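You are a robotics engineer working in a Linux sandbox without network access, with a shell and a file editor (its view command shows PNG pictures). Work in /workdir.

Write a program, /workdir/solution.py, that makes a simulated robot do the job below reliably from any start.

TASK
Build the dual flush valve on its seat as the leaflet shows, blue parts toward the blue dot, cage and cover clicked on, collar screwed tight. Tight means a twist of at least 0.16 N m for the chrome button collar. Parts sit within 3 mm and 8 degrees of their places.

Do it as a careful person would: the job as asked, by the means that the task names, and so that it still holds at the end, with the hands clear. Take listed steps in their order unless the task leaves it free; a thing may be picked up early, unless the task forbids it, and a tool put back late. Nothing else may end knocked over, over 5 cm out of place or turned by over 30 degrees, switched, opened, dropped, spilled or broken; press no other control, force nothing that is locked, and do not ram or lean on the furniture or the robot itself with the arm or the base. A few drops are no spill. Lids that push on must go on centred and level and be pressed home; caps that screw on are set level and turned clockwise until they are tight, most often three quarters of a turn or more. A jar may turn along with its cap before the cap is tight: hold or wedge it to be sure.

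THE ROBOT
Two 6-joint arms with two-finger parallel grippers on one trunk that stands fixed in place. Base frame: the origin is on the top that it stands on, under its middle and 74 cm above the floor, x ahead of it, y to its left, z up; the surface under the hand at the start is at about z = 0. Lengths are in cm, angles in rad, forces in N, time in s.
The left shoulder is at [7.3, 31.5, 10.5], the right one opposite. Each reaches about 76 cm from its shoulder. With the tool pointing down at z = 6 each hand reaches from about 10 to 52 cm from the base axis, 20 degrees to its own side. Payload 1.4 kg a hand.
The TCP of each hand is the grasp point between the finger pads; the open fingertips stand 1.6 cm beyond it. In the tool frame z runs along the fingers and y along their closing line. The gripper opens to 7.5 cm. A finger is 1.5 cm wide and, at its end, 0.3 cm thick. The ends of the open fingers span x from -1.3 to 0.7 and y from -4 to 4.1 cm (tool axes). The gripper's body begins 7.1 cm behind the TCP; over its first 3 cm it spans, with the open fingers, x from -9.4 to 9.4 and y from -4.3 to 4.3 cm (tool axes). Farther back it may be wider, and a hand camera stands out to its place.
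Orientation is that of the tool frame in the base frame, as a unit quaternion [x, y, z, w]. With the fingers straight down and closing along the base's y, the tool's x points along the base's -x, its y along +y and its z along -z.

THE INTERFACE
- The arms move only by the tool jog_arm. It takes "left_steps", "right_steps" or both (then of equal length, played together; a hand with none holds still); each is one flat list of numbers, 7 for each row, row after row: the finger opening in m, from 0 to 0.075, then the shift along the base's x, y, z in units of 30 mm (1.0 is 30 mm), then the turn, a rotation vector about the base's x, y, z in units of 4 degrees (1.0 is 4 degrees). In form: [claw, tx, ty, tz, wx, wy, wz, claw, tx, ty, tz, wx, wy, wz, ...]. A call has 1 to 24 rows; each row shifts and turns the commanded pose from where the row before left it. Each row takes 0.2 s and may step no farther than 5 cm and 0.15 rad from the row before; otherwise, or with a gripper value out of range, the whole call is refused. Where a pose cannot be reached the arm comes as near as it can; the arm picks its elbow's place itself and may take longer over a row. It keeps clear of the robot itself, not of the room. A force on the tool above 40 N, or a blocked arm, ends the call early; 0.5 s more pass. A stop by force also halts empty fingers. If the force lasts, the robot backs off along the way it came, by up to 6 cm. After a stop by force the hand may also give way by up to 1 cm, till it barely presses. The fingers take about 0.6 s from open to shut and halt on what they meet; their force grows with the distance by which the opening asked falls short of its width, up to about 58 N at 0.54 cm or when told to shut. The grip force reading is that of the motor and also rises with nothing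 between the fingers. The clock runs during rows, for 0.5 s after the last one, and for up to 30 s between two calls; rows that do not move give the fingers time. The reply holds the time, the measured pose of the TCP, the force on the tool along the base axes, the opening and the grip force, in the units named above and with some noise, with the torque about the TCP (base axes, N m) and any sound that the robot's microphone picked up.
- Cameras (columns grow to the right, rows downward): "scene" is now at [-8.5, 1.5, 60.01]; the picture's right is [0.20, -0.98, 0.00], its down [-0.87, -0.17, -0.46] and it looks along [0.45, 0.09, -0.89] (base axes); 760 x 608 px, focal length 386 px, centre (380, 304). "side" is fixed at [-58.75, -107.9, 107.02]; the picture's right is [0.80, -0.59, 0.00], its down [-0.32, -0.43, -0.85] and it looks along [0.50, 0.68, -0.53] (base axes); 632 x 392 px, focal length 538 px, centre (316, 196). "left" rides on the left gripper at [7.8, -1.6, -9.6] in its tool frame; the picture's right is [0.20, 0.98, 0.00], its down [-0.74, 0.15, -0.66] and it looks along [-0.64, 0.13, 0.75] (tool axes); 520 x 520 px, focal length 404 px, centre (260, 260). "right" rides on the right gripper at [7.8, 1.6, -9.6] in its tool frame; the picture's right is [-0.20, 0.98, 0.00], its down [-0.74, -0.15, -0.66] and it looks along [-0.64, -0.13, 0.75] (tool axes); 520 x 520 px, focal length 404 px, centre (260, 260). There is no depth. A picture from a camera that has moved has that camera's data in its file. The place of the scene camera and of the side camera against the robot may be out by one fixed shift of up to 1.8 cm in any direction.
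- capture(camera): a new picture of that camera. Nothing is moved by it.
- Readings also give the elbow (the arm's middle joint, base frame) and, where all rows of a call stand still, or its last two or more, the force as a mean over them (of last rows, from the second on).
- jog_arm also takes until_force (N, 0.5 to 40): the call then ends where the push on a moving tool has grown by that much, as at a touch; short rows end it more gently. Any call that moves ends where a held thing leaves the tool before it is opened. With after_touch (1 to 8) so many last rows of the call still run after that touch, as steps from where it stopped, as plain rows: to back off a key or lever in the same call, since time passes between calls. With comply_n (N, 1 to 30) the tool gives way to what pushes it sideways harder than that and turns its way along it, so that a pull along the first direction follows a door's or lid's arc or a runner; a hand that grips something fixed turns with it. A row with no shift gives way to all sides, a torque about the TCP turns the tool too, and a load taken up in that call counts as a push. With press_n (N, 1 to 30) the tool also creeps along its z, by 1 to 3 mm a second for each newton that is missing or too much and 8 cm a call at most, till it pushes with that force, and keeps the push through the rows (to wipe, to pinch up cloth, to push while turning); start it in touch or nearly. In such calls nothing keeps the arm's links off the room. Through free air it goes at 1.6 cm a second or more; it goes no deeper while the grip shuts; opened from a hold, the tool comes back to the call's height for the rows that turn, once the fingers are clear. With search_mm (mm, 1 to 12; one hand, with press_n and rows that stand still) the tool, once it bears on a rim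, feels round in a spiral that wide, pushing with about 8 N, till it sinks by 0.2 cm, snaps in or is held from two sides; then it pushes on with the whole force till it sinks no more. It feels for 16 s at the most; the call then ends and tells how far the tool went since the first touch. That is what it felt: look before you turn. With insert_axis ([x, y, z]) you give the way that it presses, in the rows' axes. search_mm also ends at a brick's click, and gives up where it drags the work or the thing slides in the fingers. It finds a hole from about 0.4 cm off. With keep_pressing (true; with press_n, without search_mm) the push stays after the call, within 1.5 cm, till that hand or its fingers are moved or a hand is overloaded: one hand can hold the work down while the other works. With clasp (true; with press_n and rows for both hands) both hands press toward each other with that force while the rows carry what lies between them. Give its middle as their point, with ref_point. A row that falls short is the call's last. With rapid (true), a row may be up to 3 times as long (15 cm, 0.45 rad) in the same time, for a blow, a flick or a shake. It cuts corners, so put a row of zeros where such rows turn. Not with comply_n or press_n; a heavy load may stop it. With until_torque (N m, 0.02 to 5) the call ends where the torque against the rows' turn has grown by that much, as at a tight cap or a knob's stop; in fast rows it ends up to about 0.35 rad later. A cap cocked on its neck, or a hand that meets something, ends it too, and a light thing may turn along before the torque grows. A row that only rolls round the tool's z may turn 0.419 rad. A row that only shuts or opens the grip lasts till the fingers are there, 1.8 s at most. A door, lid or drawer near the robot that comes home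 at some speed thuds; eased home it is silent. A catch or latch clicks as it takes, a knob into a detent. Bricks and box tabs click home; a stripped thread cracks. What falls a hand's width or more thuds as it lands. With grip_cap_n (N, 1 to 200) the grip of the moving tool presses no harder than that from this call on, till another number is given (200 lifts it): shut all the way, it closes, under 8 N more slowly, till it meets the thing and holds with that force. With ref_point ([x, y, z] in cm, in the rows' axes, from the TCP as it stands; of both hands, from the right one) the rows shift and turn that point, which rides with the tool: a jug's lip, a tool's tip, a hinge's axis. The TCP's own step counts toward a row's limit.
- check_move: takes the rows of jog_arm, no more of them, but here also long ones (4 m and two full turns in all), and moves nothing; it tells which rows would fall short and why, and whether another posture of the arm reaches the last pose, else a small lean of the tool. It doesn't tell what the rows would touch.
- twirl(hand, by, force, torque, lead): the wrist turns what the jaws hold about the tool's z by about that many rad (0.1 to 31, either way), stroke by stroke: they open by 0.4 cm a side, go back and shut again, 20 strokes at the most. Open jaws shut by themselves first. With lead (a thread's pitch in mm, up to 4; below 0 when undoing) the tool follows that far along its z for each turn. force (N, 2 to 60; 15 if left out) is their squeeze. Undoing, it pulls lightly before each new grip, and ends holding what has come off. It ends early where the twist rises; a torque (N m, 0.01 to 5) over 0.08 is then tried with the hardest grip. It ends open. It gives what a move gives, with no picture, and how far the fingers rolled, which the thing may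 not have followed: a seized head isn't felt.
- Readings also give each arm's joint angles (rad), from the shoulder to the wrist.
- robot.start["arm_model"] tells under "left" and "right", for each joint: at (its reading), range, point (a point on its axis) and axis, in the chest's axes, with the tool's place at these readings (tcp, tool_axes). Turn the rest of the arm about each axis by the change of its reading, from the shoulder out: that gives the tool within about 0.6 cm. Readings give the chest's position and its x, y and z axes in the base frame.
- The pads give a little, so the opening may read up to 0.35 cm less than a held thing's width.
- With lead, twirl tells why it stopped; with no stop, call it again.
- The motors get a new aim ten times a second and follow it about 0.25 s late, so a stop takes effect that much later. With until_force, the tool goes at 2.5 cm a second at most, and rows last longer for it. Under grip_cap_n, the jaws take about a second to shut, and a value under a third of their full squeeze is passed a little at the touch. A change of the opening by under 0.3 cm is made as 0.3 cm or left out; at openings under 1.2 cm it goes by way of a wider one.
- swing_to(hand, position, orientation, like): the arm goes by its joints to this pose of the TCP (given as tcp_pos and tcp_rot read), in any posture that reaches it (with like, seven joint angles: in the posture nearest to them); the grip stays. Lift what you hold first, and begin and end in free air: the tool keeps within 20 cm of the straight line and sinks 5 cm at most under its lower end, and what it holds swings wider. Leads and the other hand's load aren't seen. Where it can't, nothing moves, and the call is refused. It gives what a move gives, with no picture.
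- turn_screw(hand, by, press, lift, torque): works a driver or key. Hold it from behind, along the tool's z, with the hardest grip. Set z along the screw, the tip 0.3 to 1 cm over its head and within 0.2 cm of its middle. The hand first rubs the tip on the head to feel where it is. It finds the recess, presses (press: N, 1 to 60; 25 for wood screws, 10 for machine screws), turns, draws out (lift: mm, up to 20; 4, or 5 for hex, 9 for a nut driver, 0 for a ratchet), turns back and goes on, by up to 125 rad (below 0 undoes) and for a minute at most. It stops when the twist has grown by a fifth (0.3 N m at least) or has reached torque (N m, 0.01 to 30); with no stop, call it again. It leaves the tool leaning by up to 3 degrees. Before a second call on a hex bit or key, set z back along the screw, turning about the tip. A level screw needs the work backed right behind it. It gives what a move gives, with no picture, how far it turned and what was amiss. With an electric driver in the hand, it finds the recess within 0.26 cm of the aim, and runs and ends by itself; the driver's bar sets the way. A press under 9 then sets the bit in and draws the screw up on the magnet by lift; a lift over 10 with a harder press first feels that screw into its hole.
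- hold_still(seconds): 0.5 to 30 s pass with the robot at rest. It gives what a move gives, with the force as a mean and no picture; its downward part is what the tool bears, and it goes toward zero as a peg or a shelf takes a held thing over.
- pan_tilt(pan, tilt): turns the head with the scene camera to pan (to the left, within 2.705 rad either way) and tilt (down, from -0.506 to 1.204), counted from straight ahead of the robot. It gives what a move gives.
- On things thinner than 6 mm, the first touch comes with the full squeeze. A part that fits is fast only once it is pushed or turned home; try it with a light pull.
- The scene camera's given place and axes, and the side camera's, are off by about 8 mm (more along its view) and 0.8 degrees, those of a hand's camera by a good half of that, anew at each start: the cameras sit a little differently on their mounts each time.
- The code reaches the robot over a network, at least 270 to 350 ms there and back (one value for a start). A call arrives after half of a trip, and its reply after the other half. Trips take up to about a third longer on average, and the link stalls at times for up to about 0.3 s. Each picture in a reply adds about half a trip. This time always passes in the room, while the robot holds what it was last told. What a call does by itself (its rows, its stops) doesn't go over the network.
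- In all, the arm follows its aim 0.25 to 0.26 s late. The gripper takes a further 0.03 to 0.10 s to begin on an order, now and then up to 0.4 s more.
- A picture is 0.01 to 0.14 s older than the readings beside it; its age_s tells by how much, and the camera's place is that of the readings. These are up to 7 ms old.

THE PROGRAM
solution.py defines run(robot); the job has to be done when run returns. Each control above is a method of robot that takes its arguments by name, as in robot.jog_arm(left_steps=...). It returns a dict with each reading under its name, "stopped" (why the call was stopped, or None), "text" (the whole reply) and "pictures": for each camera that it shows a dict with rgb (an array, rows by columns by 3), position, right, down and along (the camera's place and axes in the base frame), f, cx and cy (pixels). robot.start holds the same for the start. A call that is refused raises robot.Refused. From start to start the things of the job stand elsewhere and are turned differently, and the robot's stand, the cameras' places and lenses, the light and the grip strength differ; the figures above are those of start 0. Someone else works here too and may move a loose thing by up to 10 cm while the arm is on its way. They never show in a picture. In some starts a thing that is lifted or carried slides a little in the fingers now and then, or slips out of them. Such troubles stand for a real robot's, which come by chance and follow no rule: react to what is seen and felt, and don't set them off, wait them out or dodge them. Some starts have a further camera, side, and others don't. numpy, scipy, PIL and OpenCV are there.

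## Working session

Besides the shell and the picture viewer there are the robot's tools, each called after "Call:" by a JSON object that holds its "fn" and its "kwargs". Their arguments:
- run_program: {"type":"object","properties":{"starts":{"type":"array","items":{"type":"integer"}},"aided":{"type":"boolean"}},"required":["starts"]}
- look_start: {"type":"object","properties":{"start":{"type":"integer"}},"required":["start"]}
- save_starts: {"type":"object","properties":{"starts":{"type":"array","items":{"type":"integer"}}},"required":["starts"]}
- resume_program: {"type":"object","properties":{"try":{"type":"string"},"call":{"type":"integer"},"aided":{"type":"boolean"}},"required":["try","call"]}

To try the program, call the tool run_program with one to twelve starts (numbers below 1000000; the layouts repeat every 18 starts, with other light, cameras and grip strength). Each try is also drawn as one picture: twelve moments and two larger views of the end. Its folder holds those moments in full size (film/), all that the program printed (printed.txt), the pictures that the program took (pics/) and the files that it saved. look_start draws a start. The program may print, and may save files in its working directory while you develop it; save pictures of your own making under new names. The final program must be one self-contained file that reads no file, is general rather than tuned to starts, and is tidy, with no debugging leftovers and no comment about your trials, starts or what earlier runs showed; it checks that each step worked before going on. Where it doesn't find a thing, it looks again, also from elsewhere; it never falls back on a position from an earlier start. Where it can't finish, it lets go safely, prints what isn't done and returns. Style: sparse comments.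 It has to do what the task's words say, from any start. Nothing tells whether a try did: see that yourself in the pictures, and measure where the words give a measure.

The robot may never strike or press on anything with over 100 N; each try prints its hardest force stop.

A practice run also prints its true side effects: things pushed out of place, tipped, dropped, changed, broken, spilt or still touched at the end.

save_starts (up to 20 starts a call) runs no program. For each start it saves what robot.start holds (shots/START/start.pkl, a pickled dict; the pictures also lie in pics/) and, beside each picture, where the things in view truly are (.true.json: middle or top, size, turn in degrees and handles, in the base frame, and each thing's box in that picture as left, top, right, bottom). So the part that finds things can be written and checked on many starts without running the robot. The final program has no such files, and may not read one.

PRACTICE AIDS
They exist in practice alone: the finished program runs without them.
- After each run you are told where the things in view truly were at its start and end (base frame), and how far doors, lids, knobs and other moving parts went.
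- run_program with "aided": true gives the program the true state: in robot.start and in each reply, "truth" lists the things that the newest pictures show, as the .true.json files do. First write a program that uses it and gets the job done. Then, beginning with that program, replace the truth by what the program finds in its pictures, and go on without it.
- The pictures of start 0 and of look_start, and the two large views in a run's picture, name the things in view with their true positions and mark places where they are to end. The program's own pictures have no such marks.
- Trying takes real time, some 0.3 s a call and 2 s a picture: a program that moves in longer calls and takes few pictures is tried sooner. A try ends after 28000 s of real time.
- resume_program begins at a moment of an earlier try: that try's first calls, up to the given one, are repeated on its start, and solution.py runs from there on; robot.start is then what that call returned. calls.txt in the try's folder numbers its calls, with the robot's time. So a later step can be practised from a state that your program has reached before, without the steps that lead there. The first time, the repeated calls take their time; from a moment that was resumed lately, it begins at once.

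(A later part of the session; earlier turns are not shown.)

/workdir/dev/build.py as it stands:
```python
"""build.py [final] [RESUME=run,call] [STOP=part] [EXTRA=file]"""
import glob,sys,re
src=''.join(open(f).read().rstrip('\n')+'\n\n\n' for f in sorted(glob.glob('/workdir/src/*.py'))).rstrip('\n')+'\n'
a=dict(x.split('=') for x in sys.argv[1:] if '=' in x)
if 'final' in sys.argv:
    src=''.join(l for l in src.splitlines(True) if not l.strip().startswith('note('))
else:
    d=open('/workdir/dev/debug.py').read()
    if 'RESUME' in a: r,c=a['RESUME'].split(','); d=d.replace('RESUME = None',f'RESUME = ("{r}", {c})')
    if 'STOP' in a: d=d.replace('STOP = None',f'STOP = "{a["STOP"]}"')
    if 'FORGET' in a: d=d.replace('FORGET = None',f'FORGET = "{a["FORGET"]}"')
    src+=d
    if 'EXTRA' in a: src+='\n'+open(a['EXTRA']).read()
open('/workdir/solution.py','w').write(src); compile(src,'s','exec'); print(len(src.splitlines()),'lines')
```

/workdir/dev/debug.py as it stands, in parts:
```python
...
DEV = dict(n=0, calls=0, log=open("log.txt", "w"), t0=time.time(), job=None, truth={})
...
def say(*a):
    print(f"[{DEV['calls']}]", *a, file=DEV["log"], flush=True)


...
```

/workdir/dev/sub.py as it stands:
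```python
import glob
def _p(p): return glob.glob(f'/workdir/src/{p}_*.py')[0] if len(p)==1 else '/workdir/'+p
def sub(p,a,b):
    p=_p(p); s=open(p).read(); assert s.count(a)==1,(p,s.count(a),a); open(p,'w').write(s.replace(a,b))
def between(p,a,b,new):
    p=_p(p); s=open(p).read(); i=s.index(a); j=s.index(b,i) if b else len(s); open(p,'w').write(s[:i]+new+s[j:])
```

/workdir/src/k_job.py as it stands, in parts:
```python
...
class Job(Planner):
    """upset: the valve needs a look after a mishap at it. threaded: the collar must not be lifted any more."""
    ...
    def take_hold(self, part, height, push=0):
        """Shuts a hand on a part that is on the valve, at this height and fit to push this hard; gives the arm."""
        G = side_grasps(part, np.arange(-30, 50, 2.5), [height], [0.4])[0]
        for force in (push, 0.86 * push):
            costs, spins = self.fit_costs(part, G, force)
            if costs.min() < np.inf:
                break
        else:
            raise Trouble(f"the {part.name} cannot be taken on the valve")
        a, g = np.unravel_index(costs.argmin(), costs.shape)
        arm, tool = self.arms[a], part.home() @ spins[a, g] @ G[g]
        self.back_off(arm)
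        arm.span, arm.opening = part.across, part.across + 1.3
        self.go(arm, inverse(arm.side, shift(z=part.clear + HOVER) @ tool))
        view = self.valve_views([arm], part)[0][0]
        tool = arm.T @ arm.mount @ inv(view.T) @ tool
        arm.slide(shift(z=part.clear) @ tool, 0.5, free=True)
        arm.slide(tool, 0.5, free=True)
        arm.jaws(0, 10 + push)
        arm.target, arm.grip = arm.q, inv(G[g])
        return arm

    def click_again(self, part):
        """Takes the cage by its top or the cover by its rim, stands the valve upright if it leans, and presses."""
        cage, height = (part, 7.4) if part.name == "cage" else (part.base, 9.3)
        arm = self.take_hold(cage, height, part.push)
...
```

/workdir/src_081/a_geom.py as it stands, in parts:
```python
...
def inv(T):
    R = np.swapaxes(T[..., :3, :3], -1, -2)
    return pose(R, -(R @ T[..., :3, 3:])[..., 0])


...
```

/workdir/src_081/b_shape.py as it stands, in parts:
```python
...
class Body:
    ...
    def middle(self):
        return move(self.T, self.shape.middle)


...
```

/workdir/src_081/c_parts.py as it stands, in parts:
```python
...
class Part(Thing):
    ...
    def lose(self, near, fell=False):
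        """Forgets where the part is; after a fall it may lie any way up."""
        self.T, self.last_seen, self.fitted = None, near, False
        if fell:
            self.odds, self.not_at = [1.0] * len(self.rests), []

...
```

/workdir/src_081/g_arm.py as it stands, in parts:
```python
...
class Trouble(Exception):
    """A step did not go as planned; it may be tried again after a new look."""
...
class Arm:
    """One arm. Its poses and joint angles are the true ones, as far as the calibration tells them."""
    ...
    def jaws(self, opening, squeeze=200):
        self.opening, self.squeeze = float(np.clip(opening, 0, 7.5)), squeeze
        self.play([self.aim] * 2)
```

```bash
cd /workdir && sed -n 120,240p src/c_parts.py; cat src/g_arm.py
```

```text
        return self.spins if self.flip is None else np.concatenate([self.spins, self.flip @ self.spins])

    def spun_like(self, T, like):
        """T turned, as far as that leaves the thing looking the same, to be nearest to like."""
        if self.flip is not None and T[:3, 2] @ like[:3, 2] < 0:
            T = T @ self.flip
        M = T[:3, :3].T @ like[:3, :3]
        angle = np.arctan2(M[1, 0] - M[0, 1], M[0, 0] + M[1, 1])
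        return T @ pose(rz(angle - (wrap(angle, 2 * PI / self.turns) if self.turns else 0)))

    def at_rest(self, T):
        """The pose in which it comes to rest if it is let go at T."""
        poses = T @ self.alike()
        _, i, k = min((norm(P[2, :3] - R[2, :3]), i, k) for i, P in enumerate(poses) for k, R in enumerate(self.rests))
        M = poses[i, :3, :3] @ self.rests[k][:3, :3].T
        yaw = np.arctan2(M[1, 0] - M[0, 1], M[0, 0] + M[1, 1])
        return pose(rz(yaw), move(T, self.shape.middle) * [1, 1, 0]) @ self.rests[k]


class Part(Thing):
    """A part of the valve.

    It belongs at goal in the frame of base. It is clear of the valve from clear above there, and its close fit begins
    at entry. The jaws take it where it is this far across (None: all of it), at one of the heights holds and with the
    force squeeze; rims are more widths and heights to take it by when it has fallen. It has clicked on by the time that
    it is pressed with push.
    """

    def __init__(self, name, shape, colour, turns, lies, base, goal, entry, across, holds, squeeze,
                 clear=0.0, push=0.0, rims=()):
        super().__init__(name, shape, colour, turns, lies)
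        self.base, self.goal, self.entry, self.clear, self.push = base, goal, entry, max(entry, clear), push
        self.across, self.holds, self.squeeze, self.rims = across, holds, squeeze, list(rims)
        self.fitted, self.searches, self.failed, self.last_seen = False, 0, [], None
        self.firm = bool(push) or name == "collar"

    def widths(self, G):
        """How wide the part is between the jaws, for tool poses G in its frame."""
        if self.across:
            return np.full(G.shape[:-2], self.across)
        return np.ptp(G[..., :3, 1] @ self.shape.points.T, axis=-1).round(1)

    def pinch(self, heading):
        """The middle of where level jaws that close across heading meet the part, and how staggered they meet it."""
        if self.across:
            return 0.0, 0.0, 0.0
        points = self.shape.points[self.shape.points[:, 2] >= 0] @ rz(heading)
        low, high = (points[s * points[:, 1] > (s * points[:, 1]).max() - 0.02].mean(0) for s in (-1, 1))
        return *(rz(heading) @ (low + high) / 2)[:2], abs(high[0] - low[0])

    def lose(self, near, fell=False):
        """Forgets where the part is; after a fall it may lie any way up."""
        self.T, self.last_seen, self.fitted = None, near, False
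        if fell:
            self.odds, self.not_at = [1.0] * len(self.rests), []

    def miss(self):
        """Notes that the part is not to be had where it was thought to be."""
        self.not_at.append(self.middle())
        self.lose(self.middle())

    def beside(self):
        """Whether it has to go in beside its twin."""
        return bool(self.twin and self.twin.fitted)

    def home(self):
        return self.base.T @ self.goal

    def over_home(self, T):
        """Whether at T it is on its way into its place."""
        return norm(move(inv(self.home()), T[:3, 3])[:2]) < 2

    def guided(self, T):
        """Whether at T it is so far into its fit that it had better be let go than drawn out."""
        return self.over_home(T) and -0.3 < T[2, 3] - self.home()[2, 3] < self.entry - GUIDED

    def off_home(self):
        """How far it is from its place, where 1 is as far as will do."""
        slack = 1.05 if self.beside() else 2 if self.twin else 1
        middle = shift(*self.shape.middle)
        off = gap(self.spun_like(self.home(), self.T) @ middle, self.T @ middle)
        note("result", part=self, off=off)
        return max(norm(off[:2]) / (0.28 * slack), abs(off[2]) / 0.22, norm(off[3:]) / (7 * DEG * slack))

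    def accept(self):
        """Counts it as fitted."""
        self.T, self.doubt, self.fitted = self.home() if self.twin else self.spun_like(self.T, self.home()), 0.0, True

    def misses_by(self, T, goal):
        """About how far sideways the part's rim at T is from where it is at goal, after sinking."""
        d = gap(T, goal)
        return norm(np.r_[d[:2], 2.5 * d[3:5], 0.7 * self.shape.radius * d[5] * (self.turns > 0)])


def valve_parts(seat):
    """The parts in the leaflet's order; the seat's x axis points to the blue dot."""
    side, over = [rx(PI / 2)], [rx(PI)]
    colours = (("blue", BLUE, 0), ("green", GREEN, PI))
    washer = Part("washer", ring(RED, 1.1, 2.4, 1.0, 0.1, 0.1).done(), RED, 0, [], seat, shift(z=2.4),
                  entry=0.55, across=4.8, holds=[0.85], squeeze=8)
    tube = Part("lift tube", tube_shape(), GREY, 0, [rx(98.5 * DEG)], washer, shift(z=0.3),
                entry=0.7, across=2.18, holds=[6.6, 4.0], squeeze=20, rims=[(2.18, 2.6)])
    cage = Part("cage", cage_shape(), WHITE, 1, [rx(-95 * DEG), rx(95 * DEG)], seat, shift(z=2.4),
                entry=0.55, across=5.6, holds=[7.8, 6.8, 5.4, 4.5], squeeze=45, clear=8.1, push=38)
    floats = [Part(f"{name} float", ring(colour, 0.34, r, h, 0.2, 0.15).done(0.25), colour, 0, side, cage,
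                   shift(x, 0, 2.96), entry=7.44, across=2 * r, holds=[h - 0.9, h / 2], squeeze=15)
              for name, colour, r, h, x in (("blue", BLUE, 1.8, 4.2, 5), ("green", GREEN, 1.5, 2.6, -5))]
    cover = Part("cover", cover_shape(), GREY, 2, over + [rx(107 * DEG)], cage, shift(z=8.8),
                 entry=1.6, across=4.8, holds=[1.7], squeeze=45, push=38, rims=[(5.6, 0.4)])
    rods = [Part(f"{name} push rod", rod_shape(colour), colour, 0, side, cover, pose(rz(yaw)) @ shift(1, 0, 0.87),
                 entry=1.55, across=0.58, holds=[3.5, 1.9], squeeze=15) for name, colour, yaw in colours]
    collar = Part("collar", collar_shape(), CHROME, 0, side + over, cover, shift(z=0.9),
                  entry=1.4, across=5.6, holds=[2.4], squeeze=25, clear=3.8, rims=[(5.7, 0.75)])
    buttons = [Part(f"{name} button", button_shape(colour), WHITE, 1, over + [ry(PI / 2), ry(-PI / 2)], cover,
                    pose(rz(yaw), (0, 0, 3.47)), entry=1.2, across=None, holds=[1.9], squeeze=20, clear=2.2,
                    rims=[(None, 0.5)]) for name, colour, yaw in colours]
    cage.odds = [0.95, 1.0, 0.9]
    buttons[0].twin, buttons[1].twin = buttons[::-1]
    for part in (washer, *floats, *rods):
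        part.flip = pose(rx(PI), 2 * part.shape.middle)
    return [washer, tube, cage, *floats, cover, *rods, collar, *buttons]
# ---------------------------------------------------------------- moving an arm

# The joints' friction, as half their dead band in rad, and their stiffness in N m / rad.
PLAY = np.array([6.5, 11, 10, 9, 8, 6]) / 1e3
STIFFNESS = np.array([80, 90, 85, 9, 10, 10])
GEARING = np.array([1, 1, 1.009, 1, 1, 1])


class Trouble(Exception):
    """A step did not go as planned; it may be tried again after a new look."""


class OutOfReach(Trouble):
    """The arm went as far as its joints let it."""


MISHAPS = (Trouble, ArithmeticError, LookupError, ValueError)


class Listener:
    """The robot, with a count of the catches that it has heard snap shut and not pop open again."""

    def __init__(self, robot):
        self.robot, self.start, self.clicks = robot, robot.start, 0

    def __getattr__(self, name):
        def call(**arguments):
            try:
                reply = getattr(self.robot, name)(**arguments)
            except self.robot.Refused as refusal:
                raise Trouble(f"the robot refused {name} ({refusal})") from None
            heard = "".join(reply["text"].split("heard:")[1:])
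            self.clicks += heard.count("snap") - heard.count("pop")
            return reply
        return call


def windup(side, q, force):
    """How far the soft joints must be commanded past q for the tool to push down with force."""
    T, points, axes = chain(side, q)
    lever = T[..., None, :3, 3] - points
    return -force * np.cross(axes, lever)[..., 2] / 100 / STIFFNESS


def may_press(side, q, force):
    """Whether the command for such a push stays near enough to the tool for the robot not to call the arm blocked."""
    wound = q + windup(side, q, force)
    beyond = np.linalg.norm((forward(side, wound) - forward(side, q))[..., :3, 3], axis=-1)
    return (beyond < 14.3) & (margin(wound) > 0.06)


class Arm:
    """One arm. Its poses and joint angles are the true ones, as far as the calibration tells them."""

    def __init__(self, robot, name):
        self.robot, self.name, self.side = robot, name, SIDE[name]
        self.zero_error, self.footing = 1.7 * (1 - GEARING), np.eye(4)
        self.read(robot.start)
        self.aim, self.target, self.opening = self.reading, self.q, min(self.width, 7.5)
        self.given_mount = inv(self.reading) @ View(robot.start["pictures"][name]).T
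        self.mount = self.given_mount
        self.held = self.grip = None
        self.span, self.squeeze, self.match, self.biases = 0.0, 200, 1.0, []

    def read(self, reply):
        self.reading = pose(quat_matrix(reply[self.name + "_tcp_rot"]), reply[self.name + "_tcp_pos"])
        self.width = reply[self.name + "_gripper_width"]
        self.force = np.array(reply.get(self.name + "_mean force", reply[self.name + "_wrist_force"]))
        self.torque = np.array(reply[self.name + "_wrist_torque"])

    def true_pose(self, motors):
        return self.footing @ forward(self.side, motors * GEARING + self.zero_error)

    def motors(self, q):
        return (inverse(self.side, inv(self.footing) @ forward(self.side, q)) - self.zero_error) / GEARING

    @property
    def q(self):
        return inverse(self.side, self.T)

    @property
    def T(self):
        return self.true_pose(inverse(self.side, self.reading))

    @property
    def aimed(self):
        return forward(self.side, self.target)

    def touches(self):
        return self.force[2] > 5.5

    def fingers(self):
        return Body(jaws_shape(round(self.width, 1)), self.T)

    def picture(self):
        view = View(self.robot.capture(camera=self.name)["pictures"][self.name], self.T @ self.mount, *self.biases[:1])
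        view.arm, view.joints = self, inverse(self.side, self.reading)
        view.screens = [(self.fingers().shape, inv(self.mount))]
        view.size[1] *= 0.82
        if view.T[2, 2] < -0.45 or not self.biases:
            self.biases.append(view.bias)
        view.bias = self.biases[-1]
        return view

    def jog(self, steps, **modes):
        rows = np.concatenate([np.r_[self.opening / 100, d[:3] / 3, d[3:] / (4 * DEG)] for d in steps])
        reply = self.robot.jog_arm(**{self.name + "_steps": rows.tolist()}, grip_cap_n=self.squeeze, **modes)
        self.read(reply)
        stopped = reply["stopped"] or ("out of reach" if "out of reach" in reply["text"] else "")
        if self.held and self.opening == 0 and ("left the tool" in stopped or self.width < max(self.span - 0.7, 0.25)):
            self.held.lose((self.T @ self.grip @ shift(*self.held.shape.middle))[:3, 3], fell=True)
            stopped, self.held = f"the {self.held.name} slipped out", None
        if stopped and not ("search_mm" in modes and self.held):
            self.aim, self.target = self.reading, self.q
            kind = OutOfReach if stopped == "out of reach" else Trouble
            raise kind(f"the {self.name} arm stopped short ({stopped})")

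    def play(self, poses):
        """Commands the poses, one to a row."""
        steps, at = [], self.aim
        for T in poses:
            d = gap(at, T)
            n = int(max(norm(d[:3]) / 4.8, norm(d[3:]) / 0.145)) + 1
            steps, at = steps + [d / n] * n, T
        for k in range(0, len(steps), 24):
            self.jog(steps[k:k + 24])
        self.aim = at

    def follow(self, path, free=False, force=0.0):
        """Runs through joint angles, each joint led by its friction; in free air the lag that is left is learnt."""
        path = np.asarray(path)
        lead = PLAY * np.clip(np.diff(np.vstack([self.target, path]), axis=0) / 3e-4, -1, 1)
        commands = self.motors(path) + lead + windup(self.side, path, force)
        self.play(forward(self.side, np.vstack([commands, commands[-1]])))
        self.target = path[-1]
        if free and not self.touches():
            miss, travel = self.q - path[-1], path[-1] - path[max(len(path) - 5, 0)]
            share = 1.0 if np.abs(miss).max() > 0.03 else 0.45 * (travel * lead[-1] > 0.009 * PLAY)
            self.aim = forward(self.side, commands[-1] + share * miss)

    def swing(self, corners):
        """Moves through free air, straight in joint angles from corner to corner."""
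        path = []
        for a, b in zip([self.target] + list(corners), corners):
            T = forward(self.side, np.linspace(a, b, 9))
            moves = np.array([gap(A, B) for A, B in zip(T, T[1:])])
            length, turn = np.linalg.norm(moves.reshape(-1, 2, 3), axis=2).sum(0)
            t = np.linspace(0, 1, int(max(length / 3, turn / 0.1, np.abs(b - a).max() / 0.1)) + 3)[1:, None]
            path += list(a + (b - a) * (t - 0.6 * np.sin(2 * PI * t) / (2 * PI)))
        self.follow(path, free=True)

    def slide(self, T, pace=1.0, free=False):
        """Moves the tool straight to T, by pace at each row."""
        d = gap(self.aimed, T)
        n = int(max(norm(d[:3]), 20 * norm(d[3:])) / pace) + 1
        path = inverse(self.side, np.array([nudge(self.aimed, d * t) for t in np.linspace(0, 1, n + 1)[1:]]))
        if margin(path).min() < min(0.04, margin(self.target)):
            raise Trouble(f"the {self.name} arm cannot reach that far")
        self.follow(path, free)

    def run_in(self, T, approach):
        """Runs up to T from the offset approach, so that every joint arrives in motion and its lag is learnt."""
        q = inverse(self.side, T)
        if margin(q) < 0.04:
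            raise Trouble(f"the {self.name} arm cannot reach that far")
        run_up = q - inverse(self.side, pose(p=approach) @ T)
        run_up = np.where(run_up < -1e-6, -1, 1) * np.maximum(np.abs(run_up), 0.012)
        self.follow(np.clip(q - np.outer((1, 1, 1 / 2, 1 / 6, 0), run_up), LOW + 0.02, HIGH - 0.02), free=True)

    def rise(self, height):
        """Goes straight up, or as nearly so as the joints allow."""
        heights = np.linspace(0, height, int(height / 0.6) + 2)[1:]
        with suppress(OutOfReach):
            self.follow([nearest(self.side, shift(z=z) @ self.aimed) for z in heights])

    def reach(self, T):
        """Runs the open fingers in to T along their own direction; on if they end too shallow, again if too deep."""
        early = 0.0
        for _ in range(4):
            self.slide(T @ shift(z=-3.2), 1.2, free=True)
            self.run_in(T @ shift(z=-2.4), -0.8 * T[:3, 2])
            self.slide(T @ shift(z=-early), 0.4)
            for _ in range(3):
                short = gap(self.T, T)[:3]
                if 0.14 < short @ T[:3, 2] < 1.5 and not self.touches():
                    self.slide(pose(p=0.8 * short) @ self.aimed, 0.3)
            miss = gap(T, self.T)[:3] @ T[:3, :3]
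            note("reach", arm=self, miss=gap(T, self.T), crept=gap(T, self.aimed)[:3].round(2))
            if norm(miss / (0.3, 0.4, 0.16)) < 1 or self.touches():
                break
            early = max(early + miss[2], 0) + 0.1
        if norm(miss) > 0.6:
            self.slide(self.aimed @ shift(z=-3), free=True)
            raise Trouble(f"the {self.name} hand was held up on its way in")

    def settle(self, T, within, approach):
        """Brings the held part to T precisely; if it meets something, backs off and gives False."""
        for attempt in range(12):
            self.run_in(T @ inv(self.grip), approach)
            note("settle", arm=self, q=((self.q - self.target) * 1e3).round(1), miss=gap(T, self.T @ self.grip))
            if self.touches():
                self.rise(1.5)
                return False
            if self.held.misses_by(self.T @ self.grip, T) < within * (0.85 + 0.04 * attempt):
                break
        return True

    def sink(self, depth, down=-UP, force=3, **modes):
        """Lets the tool creep down by depth, or till it bears on something with force; gives how far it went."""
        start, gone = self.reading, 0.0
        while gone < depth - 0.2:
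            rows = int(np.clip((depth - gone) / 0.31 + 0.9, 2, 24))
            self.jog(np.zeros((rows, 6)), press_n=force, insert_axis=list(down), **modes)
            before, gone = gone, gap(start, self.reading)[:3] @ down
            note("sink", arm=self, rows=rows, gone=round(float(gone), 2), miss=gap(start, self.reading))
            if modes or gone - before < 0.2 * (rows - 1.3):
                break
        self.target = self.q
        wound = forward(self.side, self.target + windup(self.side, self.target, np.clip(self.force[2] - 1.3, 0, 8)))
        self.aim = pose(p=gap(start, self.reading)[:3] + UP * gap(self.aimed, wound)[2]) @ self.aim
        return gone

    def press(self, force):
        """Pushes straight down about this hard where the tool stands; 0 ends the push."""
        start = inverse(self.side, self.aim)
        wound = windup(self.side, self.target, force)
        end = self.motors(self.target) + wound + PLAY * np.clip(wound / PLAY, -1, 1)
        path = np.linspace(start, end, int(np.abs(end - start).max() / 0.02) + 2)[1:]
        self.play(forward(self.side, np.vstack([path, end, end])))

    def jaws(self, opening, squeeze=200):
        self.opening, self.squeeze = float(np.clip(opening, 0, 7.5)), squeeze
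        self.play([self.aim] * 2)
```

```bash
cd /workdir && grep -n "cage, height" src/k_job.py; sed -n 1,30p runs/081_start146/calls.txt | cut -c1-220; echo; sed -n 1,14p runs/079_start146/calls.txt | cut -c1-220; cat dev/e28.py; cat dev/x_pop2.py | tail -40
```

```text
333:        cage, height = (part, 7.4) if part.name == "cage" else (part.base, 9.3)
334:        arm = self.take_hold(cage, height, part.push)
1 5.8 s jog_arm
2 11.3 s jog_arm
3 12.9 s pan_tilt
4 13.3 s capture
5 15.7 s jog_arm
6 21.4 s jog_arm
7 26.1 s jog_arm
8 26.4 s capture
9 30.5 s jog_arm
10 30.9 s capture
11 34.0 s jog_arm
12 34.4 s capture
13 40.4 s jog_arm
14 41.5 s jog_arm
15 41.9 s capture
16 47.8 s jog_arm
17 50.3 s jog_arm
18 50.7 s capture
19 60.0 s jog_arm
20 63.2 s jog_arm
21 64.5 s jog_arm
22 70.2 s jog_arm
23 74.6 s jog_arm
24 75.0 s capture
25 78.9 s jog_arm
26 79.2 s capture
27 84.9 s jog_arm
28 85.3 s capture
29 88.2 s jog_arm
30 88.6 s capture

1 5.8 s jog_arm
2 11.3 s jog_arm
3 12.9 s pan_tilt
4 13.3 s capture
5 15.7 s jog_arm
6 21.4 s jog_arm
7 26.1 s jog_arm
8 26.4 s capture
9 30.5 s jog_arm
10 30.9 s capture
11 34.0 s jog_arm
12 34.4 s capture
13 40.4 s jog_arm
14 41.5 s jog_arm
from sub import *
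sub('k','''        G = side_grasps(part, np.arange(-30, 40, 5), [height], [0.4])[0]
        costs, spins = self.fit_costs(part, G, push)
        if costs.min() == np.inf:
            raise Trouble(f"the {part.name} cannot be taken on the valve")
''','''        G = side_grasps(part, np.arange(-30, 50, 2.5), [height], [0.4])[0]
        for force in (push, 0.86 * push):
            costs, spins = self.fit_costs(part, G, force)
            if costs.min() < np.inf:
                break
        else:
            raise Trouble(f"the {part.name} cannot be taken on the valve")
''')
sub('k','''        """Takes the cage, or the cover by its rim on top of the cage, stands it upright if it leans, and presses it."""
        cage = part if part.base is self.seat else part.base
        arm = self.take_hold(cage, cage.holds[0] if part is cage else part.goal[2, 3] + 0.5, part.push)
''','''        """Takes the cage by its top or the cover by its rim, stands the valve upright if it leans, and presses."""
        cage, height = (part, 8.4) if part.name == "cage" else (part.base, 9.3)
        arm = self.take_hold(cage, height, part.push)
''')
    say("lean", lean_of(base @ pose(rx(PI))) / DEG, base[:3, 1])

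    def at(h):
        arm.jaws(6.9)
        arm.slide(shift(z=h - 8.4 + 0.6) @ base, 0.5, free=True)
        arm.slide(shift(z=h - 8.4) @ base, 0.3, free=True)

    def pop():
        at(12.0)
        arm.jaws(0, 30)
        arm.target = q0 = arm.q
        for k in (6, 8, 9, 10, 11, 12, 13):
            T, points, axes = chain(arm.side, q0)
            wound = np.cross(axes, T[:3, 3] - points) @ np.r_[k * unit(base[:3, 1] * [1, 1, 0])] / 100 / STIFFNESS
            end = arm.motors(q0) + wound + PLAY * np.clip(wound / PLAY, -1, 1)
            arm.play(forward(arm.side, np.array([end, end, end])))
            if self.robot.clicks < 2:
                break
        arm.press(0)
        arm.jaws(6.9)
        self.robot.capture(camera="scene")
        say("popped", k, self.robot.clicks, {n: (t["centre"], t["tilt"]) for n, t in DEV["truth"].items() if "cage" in n or "cover" in n})

    for rep in range(2):
        for h, sq in ((8.4, 20), (7.6, 20), (7.6, 48), (8.4, 48), (8.9, 48), (9.3, 20), (9.3, 48), (7.0, 30)):
            if self.robot.clicks == 2:
                pop()
            at(h)
            arm.jaws(0, sq)
            arm.target = arm.q
            w = arm.width
            for force in (14, 26, 32, 37):
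                if self.robot.clicks < 2:
                    arm.press(force)
            say("TRY", h, sq, "w", w, arm.width, "z", round(arm.aimed[2, 3] - base[2, 3] + 8.4, 2), "force", arm.force, "clicks", self.robot.clicks)
            arm.press(0)
    raise SystemExit


Job.advance = advance
```

```bash
cd /workdir && sed -n 92,120p src/c_parts.py; sed -n 1,200p dev/debug.py | cut -c1-200; grep -n "=====" runs/072_start146/log.txt
```

```text
    s = Shape()
    for side in (-1, 1):
        sections = [[(x, side * (y + width / 2), z) for x, y in ((0.72, lean), (far, lean), (far, back), (0.72, back))]
                    for z, far, back in levels for lean in [0.053 * (1.6 - z) - 0.04]]
        for a, b in zip(sections, sections[1:]):
            s.block(FINGER, a, b)
    return s.done(0.25)


class Thing(Body):
    """Something on the table; T is where it is believed to be, give or take doubt, or None.

    turns: how many turns about its axis look alike (0: all). lies: how else than upright it may rest.
    """

    def __init__(self, name, shape, colour, turns, lies=()):
        super().__init__(shape, None)
        self.name, self.colour, self.turns, self.doubt = name, colour, turns, 0.0
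        self.rests = []
        for R in (np.eye(3), *lies):
            middle = R @ shape.middle
            self.rests.append(pose(R, (-middle[0], -middle[1], -(shape.points @ R[2]).min())))
        self.odds, self.not_at = [1.0] + [0.7] * len(lies), []
        self.spins = pose(rz(np.arange(turns or 24) * 2 * PI / (turns or 24)))
        self.flip = self.twin = None

    def alike(self):
        """The turns that leave it looking the same."""
        return self.spins if self.flip is None else np.concatenate([self.spins, self.flip @ self.spins])


# ================================================================ development only
import os, pickle, time, traceback
np.set_printoptions(precision=2, suppress=True, linewidth=200)
DEV = dict(n=0, calls=0, log=open("log.txt", "w"), t0=time.time(), job=None, truth={})
RESUME = None
STOP = None
FORGET = None


def say(*a):
    print(f"[{DEV['calls']}]", *a, file=DEV["log"], flush=True)


def lean_of(T):
    return np.arccos(np.clip(T[..., 2, 2], -1, 1))


real_fit = fit


def fit(*a, **k):
    DEV["edges"] = real_fit(*a, **k)
    return DEV["edges"]


def six(d):
    return "[" + " ".join(f"{x * 10:.1f}" for x in d[:3]) + "mm " + " ".join(f"{x / DEG:.1f}" for x in d[3:]) + "deg]"


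def overlay(view, edges):
    im = cv2.resize(view.rgb[:int(view.size[1]), :, ::-1], None, fx=1.5, fy=1.5, interpolation=cv2.INTER_CUBIC)
    for e in edges:
        if e.view is view and len(e.local):
            px = view.project(move(e.body.T, e.local))
            ok = (e.score * np.exp(-0.5 * e.misses() ** 2)).max(1) > 0.25 if hasattr(e, "score") else np.ones(len(px), bool)
            for p, o in zip(px, ok):
                q = ((p + 0.5) * 1.5 - 0.5) * 16
                cv2.circle(im, (int(q[0]), int(q[1])), 14, (255, 0, 255) if o else (0, 255, 255), -1, cv2.LINE_AA, 4)
    return im


def save(tag, views, edges):
    name = f"o{DEV['calls']:04d}_{tag.replace(' ', '_')}.jpg"
    cv2.imwrite(name, np.hstack([overlay(v, edges) for v in views]), [cv2.IMWRITE_JPEG_QUALITY, 80])


def state_of(job):
    arms = [{k: v for k, v in vars(a).items() if k not in ("robot", "held")} | {"held": a.held and a.held.name} for a in job.arms]
    things = {t.name: {k: v for k, v in vars(t).items() if k in ("T", "doubt", "fitted", "not_at", "last_seen", "odds")} for t in job.things}
    return dict(arms=arms, things=things, head_error=job.head_error, clicks=job.robot.clicks)


def restore(job, s):
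    names = {t.name: t for t in job.things}
    for t in job.things:
        vars(t).update(s["things"][t.name])
    for a, d in zip(job.arms, s["arms"]):
        vars(a).update(d)
        a.held = names.get(d["held"])
    job.head_error = s["head_error"]
    job.robot.clicks = s.get("clicks", sum(p.fitted and p.push > 0 for p in job.parts))
    for p in job.parts:
        if FORGET and FORGET in p.name: p.T = None
        if p.fitted:
            p.T = p.spun_like(p.T, p.home())


def checkpoint(tag=""):
    if DEV["job"] is not None:
        DEV.setdefault("states", {})[DEV["calls"]] = pickle.dumps(state_of(DEV["job"]))


def note(tag, **k):
    part, arm = k.get("part"), k.get("arm")
    name = part.name if part else ""
    if tag == "calibrated":
        m = k["misfit"][:6 * len(k["sightings"])].reshape(-1, 6) * spread(0.08, 0.2)
        say(tag, len(k["sightings"]), "seat", k["x"][:3], (k["x"][3:].reshape(2, -1) * k["doubts"] * np.r_[[1e3] * 11, 10, 10, 10]).round().astype(int).tolist(), "rms", six(np.sqrt((m ** 2).mean(0))))
    elif tag == "begin":
        if part.fitted:
            return
        say("=====", name, f"{time.time() - DEV['t0']:.0f}s")
        checkpoint()
        if STOP and name == STOP:
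            raise SystemExit
    elif tag == "plan":
        G = k["G"]
        say(tag, name, arm.name, "cost %.1f+%.1f" % k["cost"], "tilt %.0f" % (np.arctan2(-G[2, 0], -G[2, 2]) / DEG), "tcp z %.2f" % G[2, 3], "at", part.T[:3, 3],
            k.get("release", ""), [(T[:2, 3].round(), round(T[2, 2], 1)) for T in k.get("chain", [])])
    elif tag == "inspect":
        b = Body(part.shape, k["T"])
        e = Edges(k["view"], b, k["bodies"] + [b])
        if len(e.local) > 3:
            e.search(2)
        say(tag, name, "score %.2f" % k["score"], "edges %.2f %.0f" % (e.support() if len(e.local) > 3 else (0, 0)), "moved", six(gap(k.get("was", part.T), part.spun_like(k["T"], part.T))), "z %.2f" %
        save("inspect " + name, [k["view"]], [e])
    elif tag in ("held", "placed"):
        sup = lambda f: " ".join("%.2f/%.0f" % e.support() for e in k["edges"] if f(e) and len(e.local) > 3)
        say(tag, name, "own", sup(lambda e: e.body is part), "base", sup(lambda e: e.body is part.base), *(("grip", six(k["moved"]), "local", six(k["local"])) if tag == "held" else ()))
        save(tag + " " + name, k["views"], k["edges"])
    elif tag == "stray":
        found = sorted(k["found"], key=lambda m: -m[0])
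        if found:
            b = Body(part.shape, found[0][1])
            edges = [Edges(v, b, k["bodies"] + [b]) for v in k["views"]]
            for e in edges:
                if len(e.local) > 3:
                    e.search(2)
            save("stray " + name, k["views"], edges)
        say(tag, name, [("%.2f" % s, move(T, part.shape.middle).round(1).tolist(), round(lean_of(T) / DEG)) for s, T in found[:3]])
    elif tag == "slips":
        if k["best"] > k["first"] * 1.03 or k["best"] < 0.3:
            say("SLIP", name, "%.2f -> %.2f" % (k["first"], k["best"]), six(k["moved"]))
    elif tag == "valve view":
        if len(k["scores"]) > 1:
            say("VIEW", k["scores"], six(k["moved"]))
    elif tag == "trouble":
        say("TROUBLE", k["what"] if isinstance(k["what"], Trouble) else "\n".join(l for l in traceback.format_exc().splitlines() if not l.strip().startswith(("~", "^")))[-900:])
    elif tag in ("hover", "result", "look"):
        say("  " + tag, name, six(k["off"]))
    elif arm is not None:
        say("  " + tag, {a: b for a, b in k.items() if a not in ("arm", "miss", "part")}, six(k["miss"]) if "miss" in k else "", "F", arm.force, "M", arm.torque, "w", arm.width)
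    else:
        say(tag, k)


class Spy:
    def __init__(self, robot):
        self.inner, self.start, self.Refused = robot, robot.start, robot.Refused

    def __getattr__(self, name):
        def call(**k):
            reply = getattr(self.inner, name)(**k)
            DEV["calls"] += 1
            if name == "jog_arm":
                DEV.setdefault("jogs", []).append((DEV["calls"], k, {a: b for a, b in reply.items() if a != "pictures"}))
            extra = [l for l in reply["text"].split("\n") if not l.startswith(("left_", "right_", "clock", "chest", "head pan", "left joints", "right joints"))]
            if name == "jog_arm" and (reply["stopped"] or any(w in reply["text"].lower() for w in ("reach", "heard"))):
                say("   REPLY", reply["stopped"], extra)
            for t in reply.get("truth") or []:
                DEV["truth"][t["name"]] = t
            return reply
        return call


real_run, real_init, real_survey = run, Job.__init__, Job.survey


def dev_init(self, robot):
    if RESUME:
        robot.start = pickle.load(open(f"/workdir/runs/{RESUME[0]}/start.pkl", "rb"))
    pickle.dump(robot.start, open("start.pkl", "wb"))
    real_init(self, robot)
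    DEV["job"] = self


def dev_survey(self):
    if RESUME and DEV["calls"]:
        pass
    elif RESUME:
        DEV["calls"] = RESUME[1]
        states = pickle.load(open(f"/workdir/runs/{RESUME[0]}/states.pkl", "rb"))
        if RESUME[1] in states:
            restore(self, pickle.loads(states[RESUME[1]]))
        else:
            s, args = pickle.loads(pickle.load(open(f"/workdir/runs/{RESUME[0]}/looks.pkl", "rb"))[RESUME[1], "sight_placed"])
            restore(self, s)
            names = {t.name: t for t in self.things} | {a.name: a for a in self.arms}
            self.verify([names[n] for n in args[0]], names[args[1]])
            if names[args[1]].beside():
                self.verify([names[n] for n in args[0]], names[args[1]].twin)
    else:
        real_survey(self)
        say("found", {t.name: None if t.T is None else t.middle()[:2].round(1).tolist() for t in self.things})
        DEV["found"] = 1
    return True


Job.__init__, Job.survey = dev_init, dev_survey


def hook(name):
    real = getattr(Job, name)

    def hooked(self, *a, **k):
        DEV.setdefault("looks", {})[DEV["calls"], name] = pickle.dumps((state_of(self), [[getattr(y, "name", None) for y in x] if isinstance(x, list) else None if isinstance(x, View) else getattr(x, "
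        return real(self, *a, **k)
    setattr(Job, name, hooked)


for n in ("sight_held", "inspect", "sight_placed", "plan", "search", "sight_stray", "review"):
    hook(n)


def run(robot):
    try:
        real_run(Spy(robot))
    except SystemExit:
7:[43] ===== washer 99s
32:[76] ===== lift tube 140s
49:[102] ===== cage 178s
101:[187] ===== blue float 308s
119:[212] ===== green float 344s
139:[241] ===== cover 397s
165:[274] ===== blue push rod 458s
182:[300] ===== green push rod 498s
205:[329] ===== collar 526s
288:[461] ===== blue button 827s
313:[494] ===== green button 877s
```

```bash
cd /workdir && sed -n 40,285p src/j_plan.py
```

```text
@lru_cache(maxsize=None)
def grasps(part):
    """Tool poses in the part's frame, what speaks against each, and in which of its rests each can be taken."""
    G, cost = side_grasps(part, np.r_[-175:-30:10, -30:40:5, 45:185:10], part.holds, (0.4, 1.0))
    widths = part.widths(G)
    usable, ok = np.zeros((len(part.rests), len(G)), bool), reachable(part, G, widths)
    for width in np.unique(widths[ok]):
        k = np.flatnonzero(ok & (widths == width))
        hand = np.vstack([finger_balls(width + 0.7), palm_balls(1, width), palm_balls(-1, width)])
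        for i, rest in enumerate(part.rests):
            for spin in part.alike()[::6] if part.turns == 0 else [np.eye(4)]:
                T = rest @ spin @ G[k]
                balls = carry_balls(T, hand)
                above_table = (balls[..., 2] - balls[..., 3]).min(1) > 0.1
                usable[i, k] |= (np.abs(T[:, 2, 1]) < 0.05) & (T[:, 2, 2] < -0.45) & above_table
    k = usable.any(0)
    return G[k], cost[k], usable[:, k]


@lru_cache(maxsize=None)
def spare_grasps(part):
    """Tool poses in the part's frame from all sides and from end to end, what speaks against each, and the widths."""
    depths, length, found = np.array([0.13, 0.4, 1.0]), np.ptp(part.shape.points[:, 2]), []
    for across, hold in [(part.across, hold) for hold in part.holds] + part.rims:
        G, cost = side_grasps(part, np.arange(-180, 180, 10), [hold], depths)
        found.append((G, cost, np.full(len(G), across) if across else part.widths(G)))
    if length < 5:
        heading, roll, depth = combinations(np.arange(24 if part.turns else 1) * 15 * DEG, (1, -1), depths)
        G = pose(rz(heading) @ rx(roll * PI / 2), part.shape.middle) @ shift(-0.05, 0, depth - 1.72)
        found.append((G, 1 + 2 * (depth < 0.3), np.full(len(G), length.round(1))))
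    G, cost, widths = (np.concatenate(a) for a in zip(*found))
    k = reachable(part, G, widths)
    return G[k], cost[k], widths[k]


def strain(q):
    """What speaks against working at joint angles q; infinite where a joint is too near its end."""
    m = margin(q)
    cost = 4 * np.maximum(0.3 - m, 0) + 0.5 * (q[..., 4] - PI / 2) ** 2 + 0.05 * q[..., 5] ** 2
    return np.where(m > 0.11, cost, np.inf)


class Planner(Lookout):
    """Chooses the hand and the grasp for a part, and where to set it down in between if no single grasp will do."""

    def rooms(self, arm, part, q, openings):
        """The room around the arm, but for the part, at joint angles q (m x n x 6) with jaws this wide open (n)."""
        room = np.zeros(q.shape[:2])
        for opening in np.unique(openings):
            room[:, openings == opening] = [self.room(arm, step[openings == opening], opening, [part]) for step in q]
        return room

    def table_costs(self, arm, part, poses, G, exact, openings=None):
        """For each pose of the part (n) and grasp (m), the cost of taking it or setting it down, and the best spin."""
        spins, aslant = part.alike(), 0.45 if exact and (part.across or poses[0, 2, 3] > 5) else 0.12
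        if exact:
            poses = shift(z=np.maximum(0.02 - move(poses, part.shape.points)[..., 2].min(1), 0)) @ poses
        T = poses[:, None, None] @ spins[None, :, None] @ G
        cost = np.full(T.shape[:3], np.inf)
        k = np.nonzero((np.abs(T[..., 2, 1]) < (aslant if openings is None else 0.55)) & (T[..., 2, 2] < -0.43))
        T = T[k]
        q = inverse(arm.side, np.array([T, T @ shift(z=-LOOK), shift(z=3) @ T, T @ shift(z=-2.5)][:4 if exact else 2]))
        c = strain(q).max(0) + (np.arccos(-T[:, 2, 2].clip(-1, 1)) / 0.8) ** 2 + 5 * np.abs(T[:, 2, 1])
        c += 0.06 * np.maximum(np.linalg.norm(T[:, :2, 3] - (6, -30 * arm.side), axis=1) - 45, 0)
        ok = np.flatnonzero(c < np.inf)
        if exact and len(ok):
            openings = opening_for(part.widths(G)) if openings is None else openings
            room = self.rooms(arm, part, q[:, ok], openings[k[2][ok]]).min(0)
            c[ok] += np.where(room > 0.08, 2 * np.maximum(0.6 - room, 0), np.inf)
        cost[k] = c
        return cost.min(1), spins[cost.argmin(1)]

    def release_costs(self, arm, part, T, least):
        """For tool poses T at the part's home (n), what speaks against letting go at each of HEIGHTS (m x n)."""
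        heights = HEIGHTS[HEIGHTS < part.clear]
        q, widths = inverse(arm.side, shift(z=heights)[:, None] @ T), part.widths(inv(part.home()) @ T)
        room = self.rooms(arm, part, q, widths + 0.7)
        if part.beside():
            room = np.minimum(room, self.rooms(arm, part, q, widths)) + 0.1
        room = np.minimum.accumulate(room[::-1])[::-1]
        allowed = (room > least) & (heights <= (0 if part.firm else part.entry - 0.25))[:, None]
        return np.where(allowed, 2 * np.maximum(0.4 - room, 0) + 4 * heights[:, None] / (part.entry + 0.5), np.inf)

    def release_height(self, arm, home):
        """How high above home the held part must be let go for the fingers to keep clear of the valve."""
        for least in (0.1, 0.0, -0.15):
            costs = self.release_costs(arm, arm.held, (home @ inv(arm.grip))[None], least)[:, 0]
            if costs.min() < np.inf:
                return HEIGHTS[costs.argmin()]
        raise Trouble(f"the {arm.held.name} sits badly in the fingers")

    def goal_costs(self, arm, part, G, push):
        """For each grasp, the cost of fitting the part, and its best spin."""
        spins = part.spins
        T = (part.home() @ spins[:, None] @ G).reshape(-1, 4, 4)
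        q = inverse(arm.side, shift(z=np.linspace(0, max(part.clear + HOVER, 3), 4))[:, None] @ T)
        lean = np.arccos(-T[:, 2, 2].clip(-1, 1))
        cost = strain(q).max(0) + ((lean - 0.15) / 0.42) ** 2 + 3 * np.maximum(T[:, 2, 0], 0)
        cost += 3 * (lean > 0.68)
        cost[(lean > 0.95) | ~may_press(arm.side, q[0], push)] = np.inf
        ok = np.flatnonzero(cost < np.inf)
        if len(ok):
            cost[ok] += self.release_costs(arm, part, T[ok], 0.1).min(0)
        cost = cost.reshape(len(spins), -1)
        strokes = 12 / np.maximum(np.isfinite(cost).sum(0), 1) * (part.name == "collar")
        askew = 6 * part.beside() * (np.abs(G[:, 0, 1] * G[:, 1, 1]) > 0.3)
        return cost.min(0) + strokes + askew, spins[cost.argmin(0)]

    def take_costs(self, part, G, own, openings=None):
        """For each arm and grasp, the cost of taking the part where it is, and its best spin."""
        costs = [self.table_costs(arm, part, part.T[None], G, True, openings) for arm in self.arms]
        takes, spins = (np.array(a)[:, 0] for a in zip(*costs))
        return takes + own + self.dislike(part, spins, G), spins

    def fit_costs(self, part, G, push):
        """For each arm and grasp, the cost of fitting the part, and its best spin."""
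        return [np.array(a) for a in zip(*(self.goal_costs(arm, part, G, push) for arm in self.arms))]

    def free_spots(self, part, count):
        """Places on the table with room around them, spread out."""
        x, y = combinations(np.arange(12, 47, 2.0), np.arange(-46, 47, 2.0))
        spots = np.c_[x, y + self.seat.T[1, 3], 0 * x]
        room = np.linalg.norm(spots[:, None, :2] - [(0, 0), (6, 30), (6, -30)], axis=2).min(1) - 12
        for thing in self.standing(part):
            distance = thing.shape.distance(move(inv(thing.T), spots + 0.3 * UP))
            room = np.minimum(room, distance - 5 * (thing is self.leaflet))
        room[np.linalg.norm(spots[:, None, :2] - [(6, 30), (6, -30)], axis=2).min(1) > 47] = 0
        chosen = []
        while len(chosen) < count and room.max() > part.shape.radius + 1:
            chosen.append(spots[np.minimum(room, part.shape.radius + 8).argmax()])
            room[np.linalg.norm(spots - chosen[-1], axis=1) < 9] = 0
        return chosen

    def stops(self, part, count=14):
        """Poses on the table at which the part may be set down, with the index of each one's rest."""
        poses = [(pose(rz(yaw), spot) @ rest, i)
                 for spot in self.free_spots(part, count) for i, rest in enumerate(part.rests)
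                 for yaw in (np.arange(24) * 15 * DEG if part.turns or i else [0])]
        return np.array([T for T, _ in poses]).reshape(-1, 4, 4), np.array([i for _, i in poses], int)

    def plan(self, part):
        """The next step, which fits the part or sets it down where a better grasp can take it; or None."""

        def step(a, g, then, goal):
            span = float(part.widths(G[g]))
            return Step(self.arms[a], part.T @ spins[a, g], G[g], span, opening_for(span), then, goal)

        G, own, usable = grasps(part)
        takes, spins = self.take_costs(part, G, own)
        homes, home_spins = self.fit_costs(part, G, part.push)
        a, g = np.unravel_index((takes + homes).argmin(), takes.shape)
        direct = step(a, g, "fit_part", part.goal @ home_spins[a, g])
        if takes[a, g] + homes[a, g] < takes.min() + homes.min() + REGRASP:
            note("plan", part=part, cost=(takes[a, g], homes[a, g]), G=G[g], arm=self.arms[a])
            return direct
        poses, rests = self.stops(part)
        stop = np.full((len(poses), 2, len(G)), np.inf, np.float32)
        stop_spins = {}

        def weigh(rows, exact):
            k = np.flatnonzero(usable[rests[rows[0]]])
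            for i, arm in enumerate(self.arms):
                stop[rows[:, None], i, k], spin = self.table_costs(arm, part, poses[rows], G[k], exact)
                if exact:
                    stop_spins[rows[0], i] = dict(zip(k, spin[0]))

        for rest in np.unique(rests):
            for rows in np.array_split(np.flatnonzero(rests == rest), 14):
                if len(rows):
                    weigh(rows, False)
        for _ in range(40 if len(poses) else 0):
            onward = homes
            for _ in range(3):
                from_stop = (stop + own + onward).min((1, 2)) + REGRASP
                onward = np.minimum(homes, (stop + from_stop[:, None, None]).min(0))
            a, g = np.unravel_index((takes + onward).argmin(), takes.shape)
            if takes[a, g] + onward[a, g] == np.inf:
                break
            chain_of, holding = [], (a, g)
            while onward[holding] < homes[holding] and len(chain_of) < 4:
                chain_of.append((stop[(slice(None), *holding)] + from_stop).argmin())
                holding = np.unravel_index((stop[chain_of[-1]] + own + onward).argmin(), takes.shape)
            if not chain_of:
                return direct
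            unsure = [p for p in chain_of if (p, 0) not in stop_spins]
            if not unsure:
                note("plan", part=part, cost=(takes[a, g], onward[a, g]), G=G[g], arm=self.arms[a], chain=poses[chain_of])
                return step(a, g, "set_down", poses[chain_of[0]] @ stop_spins[chain_of[0], a][g])
            weigh(np.array(unsure[:1]), True)
        return direct if (takes + homes).min() < np.inf else None

    def rescue(self, part):
        """A step that takes a part in an awkward pose by any grasp, to pass it to the other hand; or None."""
        G, own, widths = spare_grasps(part)
        takes, spins = self.take_costs(part, G, own, widths + 1.4)
        steps = []
        while takes.min() < np.inf and len(steps) < 10:
            a, g = np.unravel_index(takes.argmin(), takes.shape)
            steps.append(Step(self.arms[a], part.T @ spins[a, g], G[g], widths[g], widths[g] + 1.4, "hand_over", None))
            takes[a, np.linalg.norm((G - G[g])[:, :3] * [1, 1, 1, 0.4], axis=(1, 2)) < 0.45] = np.inf
            if self.meeting(self.arms[a], part, G[g], widths[g]):
                note("plan", part=part, cost=(len(steps), widths[g]), G=G[g], arm=self.arms[a], release="RESCUE")
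                return steps[-1]
        return steps[0] if steps else None

    def meeting(self, giver, part, held, span):
        """How a part in the grasp held can pass to the other hand: both tools' poses, the part's, and its goal."""
        taker = self.other(giver)
        G, own, _ = grasps(part)
        homes, spins = self.goal_costs(taker, part, G, part.push)
        x, y, heading, tilt, roll = combinations(
            (22, 34), (-10, 0, 10), *(np.arange(*r) * DEG for r in ((0, 360, 20), (20, 125, 20), (0, 360, 30))))
        tools = tool_pose(np.c_[x, y, 0 * x + 28], heading, tilt) @ pose(rz(roll))
        q = inverse(giver.side, np.array([tools, tools @ shift(z=-LOOK)]))
        k = np.flatnonzero(margin(q).min(0) > 0.2)
        k = k[self.room(giver, q[0, k], span) > 2]
        tools, q, best = tools[k], q[:, k], (np.inf, None)
        given = carry_balls(held @ shift(z=[0, -1.5, -3]), hand_balls(giver.side, span + 1.0)).reshape(-1, 4)
        for g in np.argsort(homes + own)[:30]:
            if homes[g] + own[g] >= best[0]:
                break
            opening = opening_for(float(part.widths(G[g])))
            hands = [carry_balls(part.alike() @ G[g] @ shift(z=-back), hand_balls(taker.side, width))
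                     for back, width in ((0, opening - 2.2), (0, opening), (2, opening))]
            rooms = np.min([ball_gaps(hand, given) for hand in hands], 0)
            alike, rooms = part.alike()[rooms > 0.15], rooms[rooms > 0.15]
            poses = tools[:, None] @ inv(held) @ alike
            p = inverse(taker.side, np.array([poses @ G[g], poses @ G[g] @ shift(z=-LOOK)]))
            upward = (poses @ G[g] @ taker.mount)[..., 2, 2]
            costs = (homes[g] + own[g] + strain(p).max(0) + strain(q).max(0)[:, None]
                     + 3 * np.maximum(1 - rooms, 0) + 2 * (1 + upward))
            for i, j in zip(*np.unravel_index(np.argsort(costs, None)[:20], costs.shape)):
                ours, theirs = robot_balls(giver, q[0, i], span), robot_balls(taker, p[0, i, j], opening)
                apart = min(ball_gaps(ours[:-16], theirs), ball_gaps(theirs[:-16], ours))
                if costs[i, j] < best[0] and apart > 1 and self.room(taker, p[:, i, j], opening).min() > 2:
                    best = costs[i, j], (tools[i], poses[i, j] @ G[g], poses[i, j], part.goal @ spins[g])
        return best[1]

    def dislike(self, part, spins, G):
        """A cost for grasps like those that have failed on this part."""
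        R = (part.T @ spins @ G)[..., :3, :3]
        cost = np.zeros(R.shape[:2])
        for arm, failed in part.failed:
            a = self.arms.index(arm)
            cost[a] += 3 * np.exp(-((R[a] - failed[:3, :3]) ** 2).sum((1, 2)) / 0.3)
        return cost
```

```bash
cd /workdir/dev && cat > e30.py <<'EOF'
from sub import *
sub('c','''        self.flip = self.twin = None
''','''        self.flip, self.twin, self.fitted = None, None, False
''')
sub('c','''        self.fitted, self.searches, self.failed, self.last_seen = False, 0, [], None
''','''        self.searches, self.failed, self.last_seen = 0, [], None
''')
sub('g','MISHAPS = (Trouble, ArithmeticError, LookupError, ValueError)','MISHAPS = (Trouble, ArithmeticError, AttributeError, LookupError, TypeError, ValueError)')
sub('k','''        arm.target, arm.grip = arm.q, inv(G[g])
        return arm
''','''        arm.target, arm.grip = arm.q, inv(G[g])
        if abs(arm.width - part.across) > 0.7:
            arm.jaws(part.across + 1.3)
            raise Trouble(f"the {part.name} is no longer in its place")
        return arm
''')
EOF
python3 e30.py && cat > x_mix.py <<'EOF'


ONCE = {"survey", "put", "screw"}
real_advance, real_lift, real_costs, real_put, real_follow = Job.advance, Job.lift, Job.table_costs, Job.put_away, Arm.follow


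def advance(self, last):
    if last.name == "green float" and "survey" in ONCE:
        ONCE.remove("survey")
        last.lose(last.middle())
        last.searches = 2
        say("INJECT re-survey")
        done = real_advance(self, last)
        say("found", {t.name: None if t.T is None else t.middle()[:2].round(1).tolist() for t in self.things})
        return done
    return real_advance(self, last)


def lift(self, arm, spare=0.0):
    real_lift(self, arm, spare)
    if arm.held.name == "cover" and "put" in ONCE:
        ONCE.remove("put")
        ONCE.add("no rest")
        raise Trouble("INJECT put away")


def table_costs(self, *a, **k):
    cost, spin = real_costs(self, *a, **k)
    return cost + (np.inf if "no rest" in ONCE else 0), spin


def put_away(self, arm):
    try:
        real_put(self, arm)
    finally:
        ONCE.discard("no rest")


def follow(self, path, free=False, force=0.0):
    real_follow(self, path, free, force)
    DEV["strokes"] = DEV.get("strokes", 0) + (force == 3)
    if DEV["strokes"] == 22 and "screw" in ONCE:
        ONCE.remove("screw")
        raise Trouble("INJECT screw")


Job.advance, Job.lift, Job.table_costs, Job.put_away, Arm.follow = advance, lift, table_costs, put_away, follow
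EOF
cd .. && python3 dev/build.py RESUME=072_start146,212 EXTRA=dev/x_mix.py
```

```text
2961 lines
```

Call:
{"fn": "resume_program", "kwargs": {"try": "runs/072_start146", "call": 212}}

```text
start 146: the program ran to its end; ended at 1735 s after 465 calls; force stops 0; side effects: none; picture: runs/082_start146/film.png
truly, at the start (base frame, cm): red valve washer middle [21.7, -11.9, 0.5], turned -60.0 degrees; grey lift tube middle [40.4, 26.6, 3.9], turned 131.0 degrees; blue float middle [34.4, 18.3, 2.1], turned -161.0 degrees; green float middle [47.6, -25.3, 1.3], turned -23.0 degrees; blue dotted button middle [25.2, 11.6, 1.1], turned 111.0 degrees; green dotted button middle [47.7, -9.5, 1.1], turned -178.0 degrees; valve cage middle [20.4, -43.2, 3.1], turned 108.0 degrees; grey valve cover middle [44.8, 13.5, 1.2], turned 109.0 degrees; chrome button collar middle [36.2, -19.9, 1.7], turned 6.0 degrees; valve leaflet middle [61.8, -4.5, 13.3], turned -91.0 degrees
truly, at the end (base frame, cm): red valve washer middle [33.3, -3.2, 2.9], turned -63.0 degrees; grey lift tube middle [33.3, -3.2, 6.7], turned 87.0 degrees; blue float middle [33.3, 1.7, 7.5], turned 125.0 degrees; green float middle [33.3, -8.1, 6.7], turned 55.0 degrees; blue dotted button middle [33.3, -2.1, 15.8], turned 90.0 degrees; green dotted button middle [33.3, -4.2, 15.8], turned -89.0 degrees; valve cage middle [33.3, -3.2, 7.6], turned -90.0 degrees; grey valve cover middle [33.3, -3.2, 12.4], turned 90.0 degrees; chrome button collar middle [33.3, -3.2, 13.8], turned 46.0 degrees
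Trying again: INJECT put away
Trying again: INJECT screw
Trying again: the green button does not sit right
The valve is built.
```

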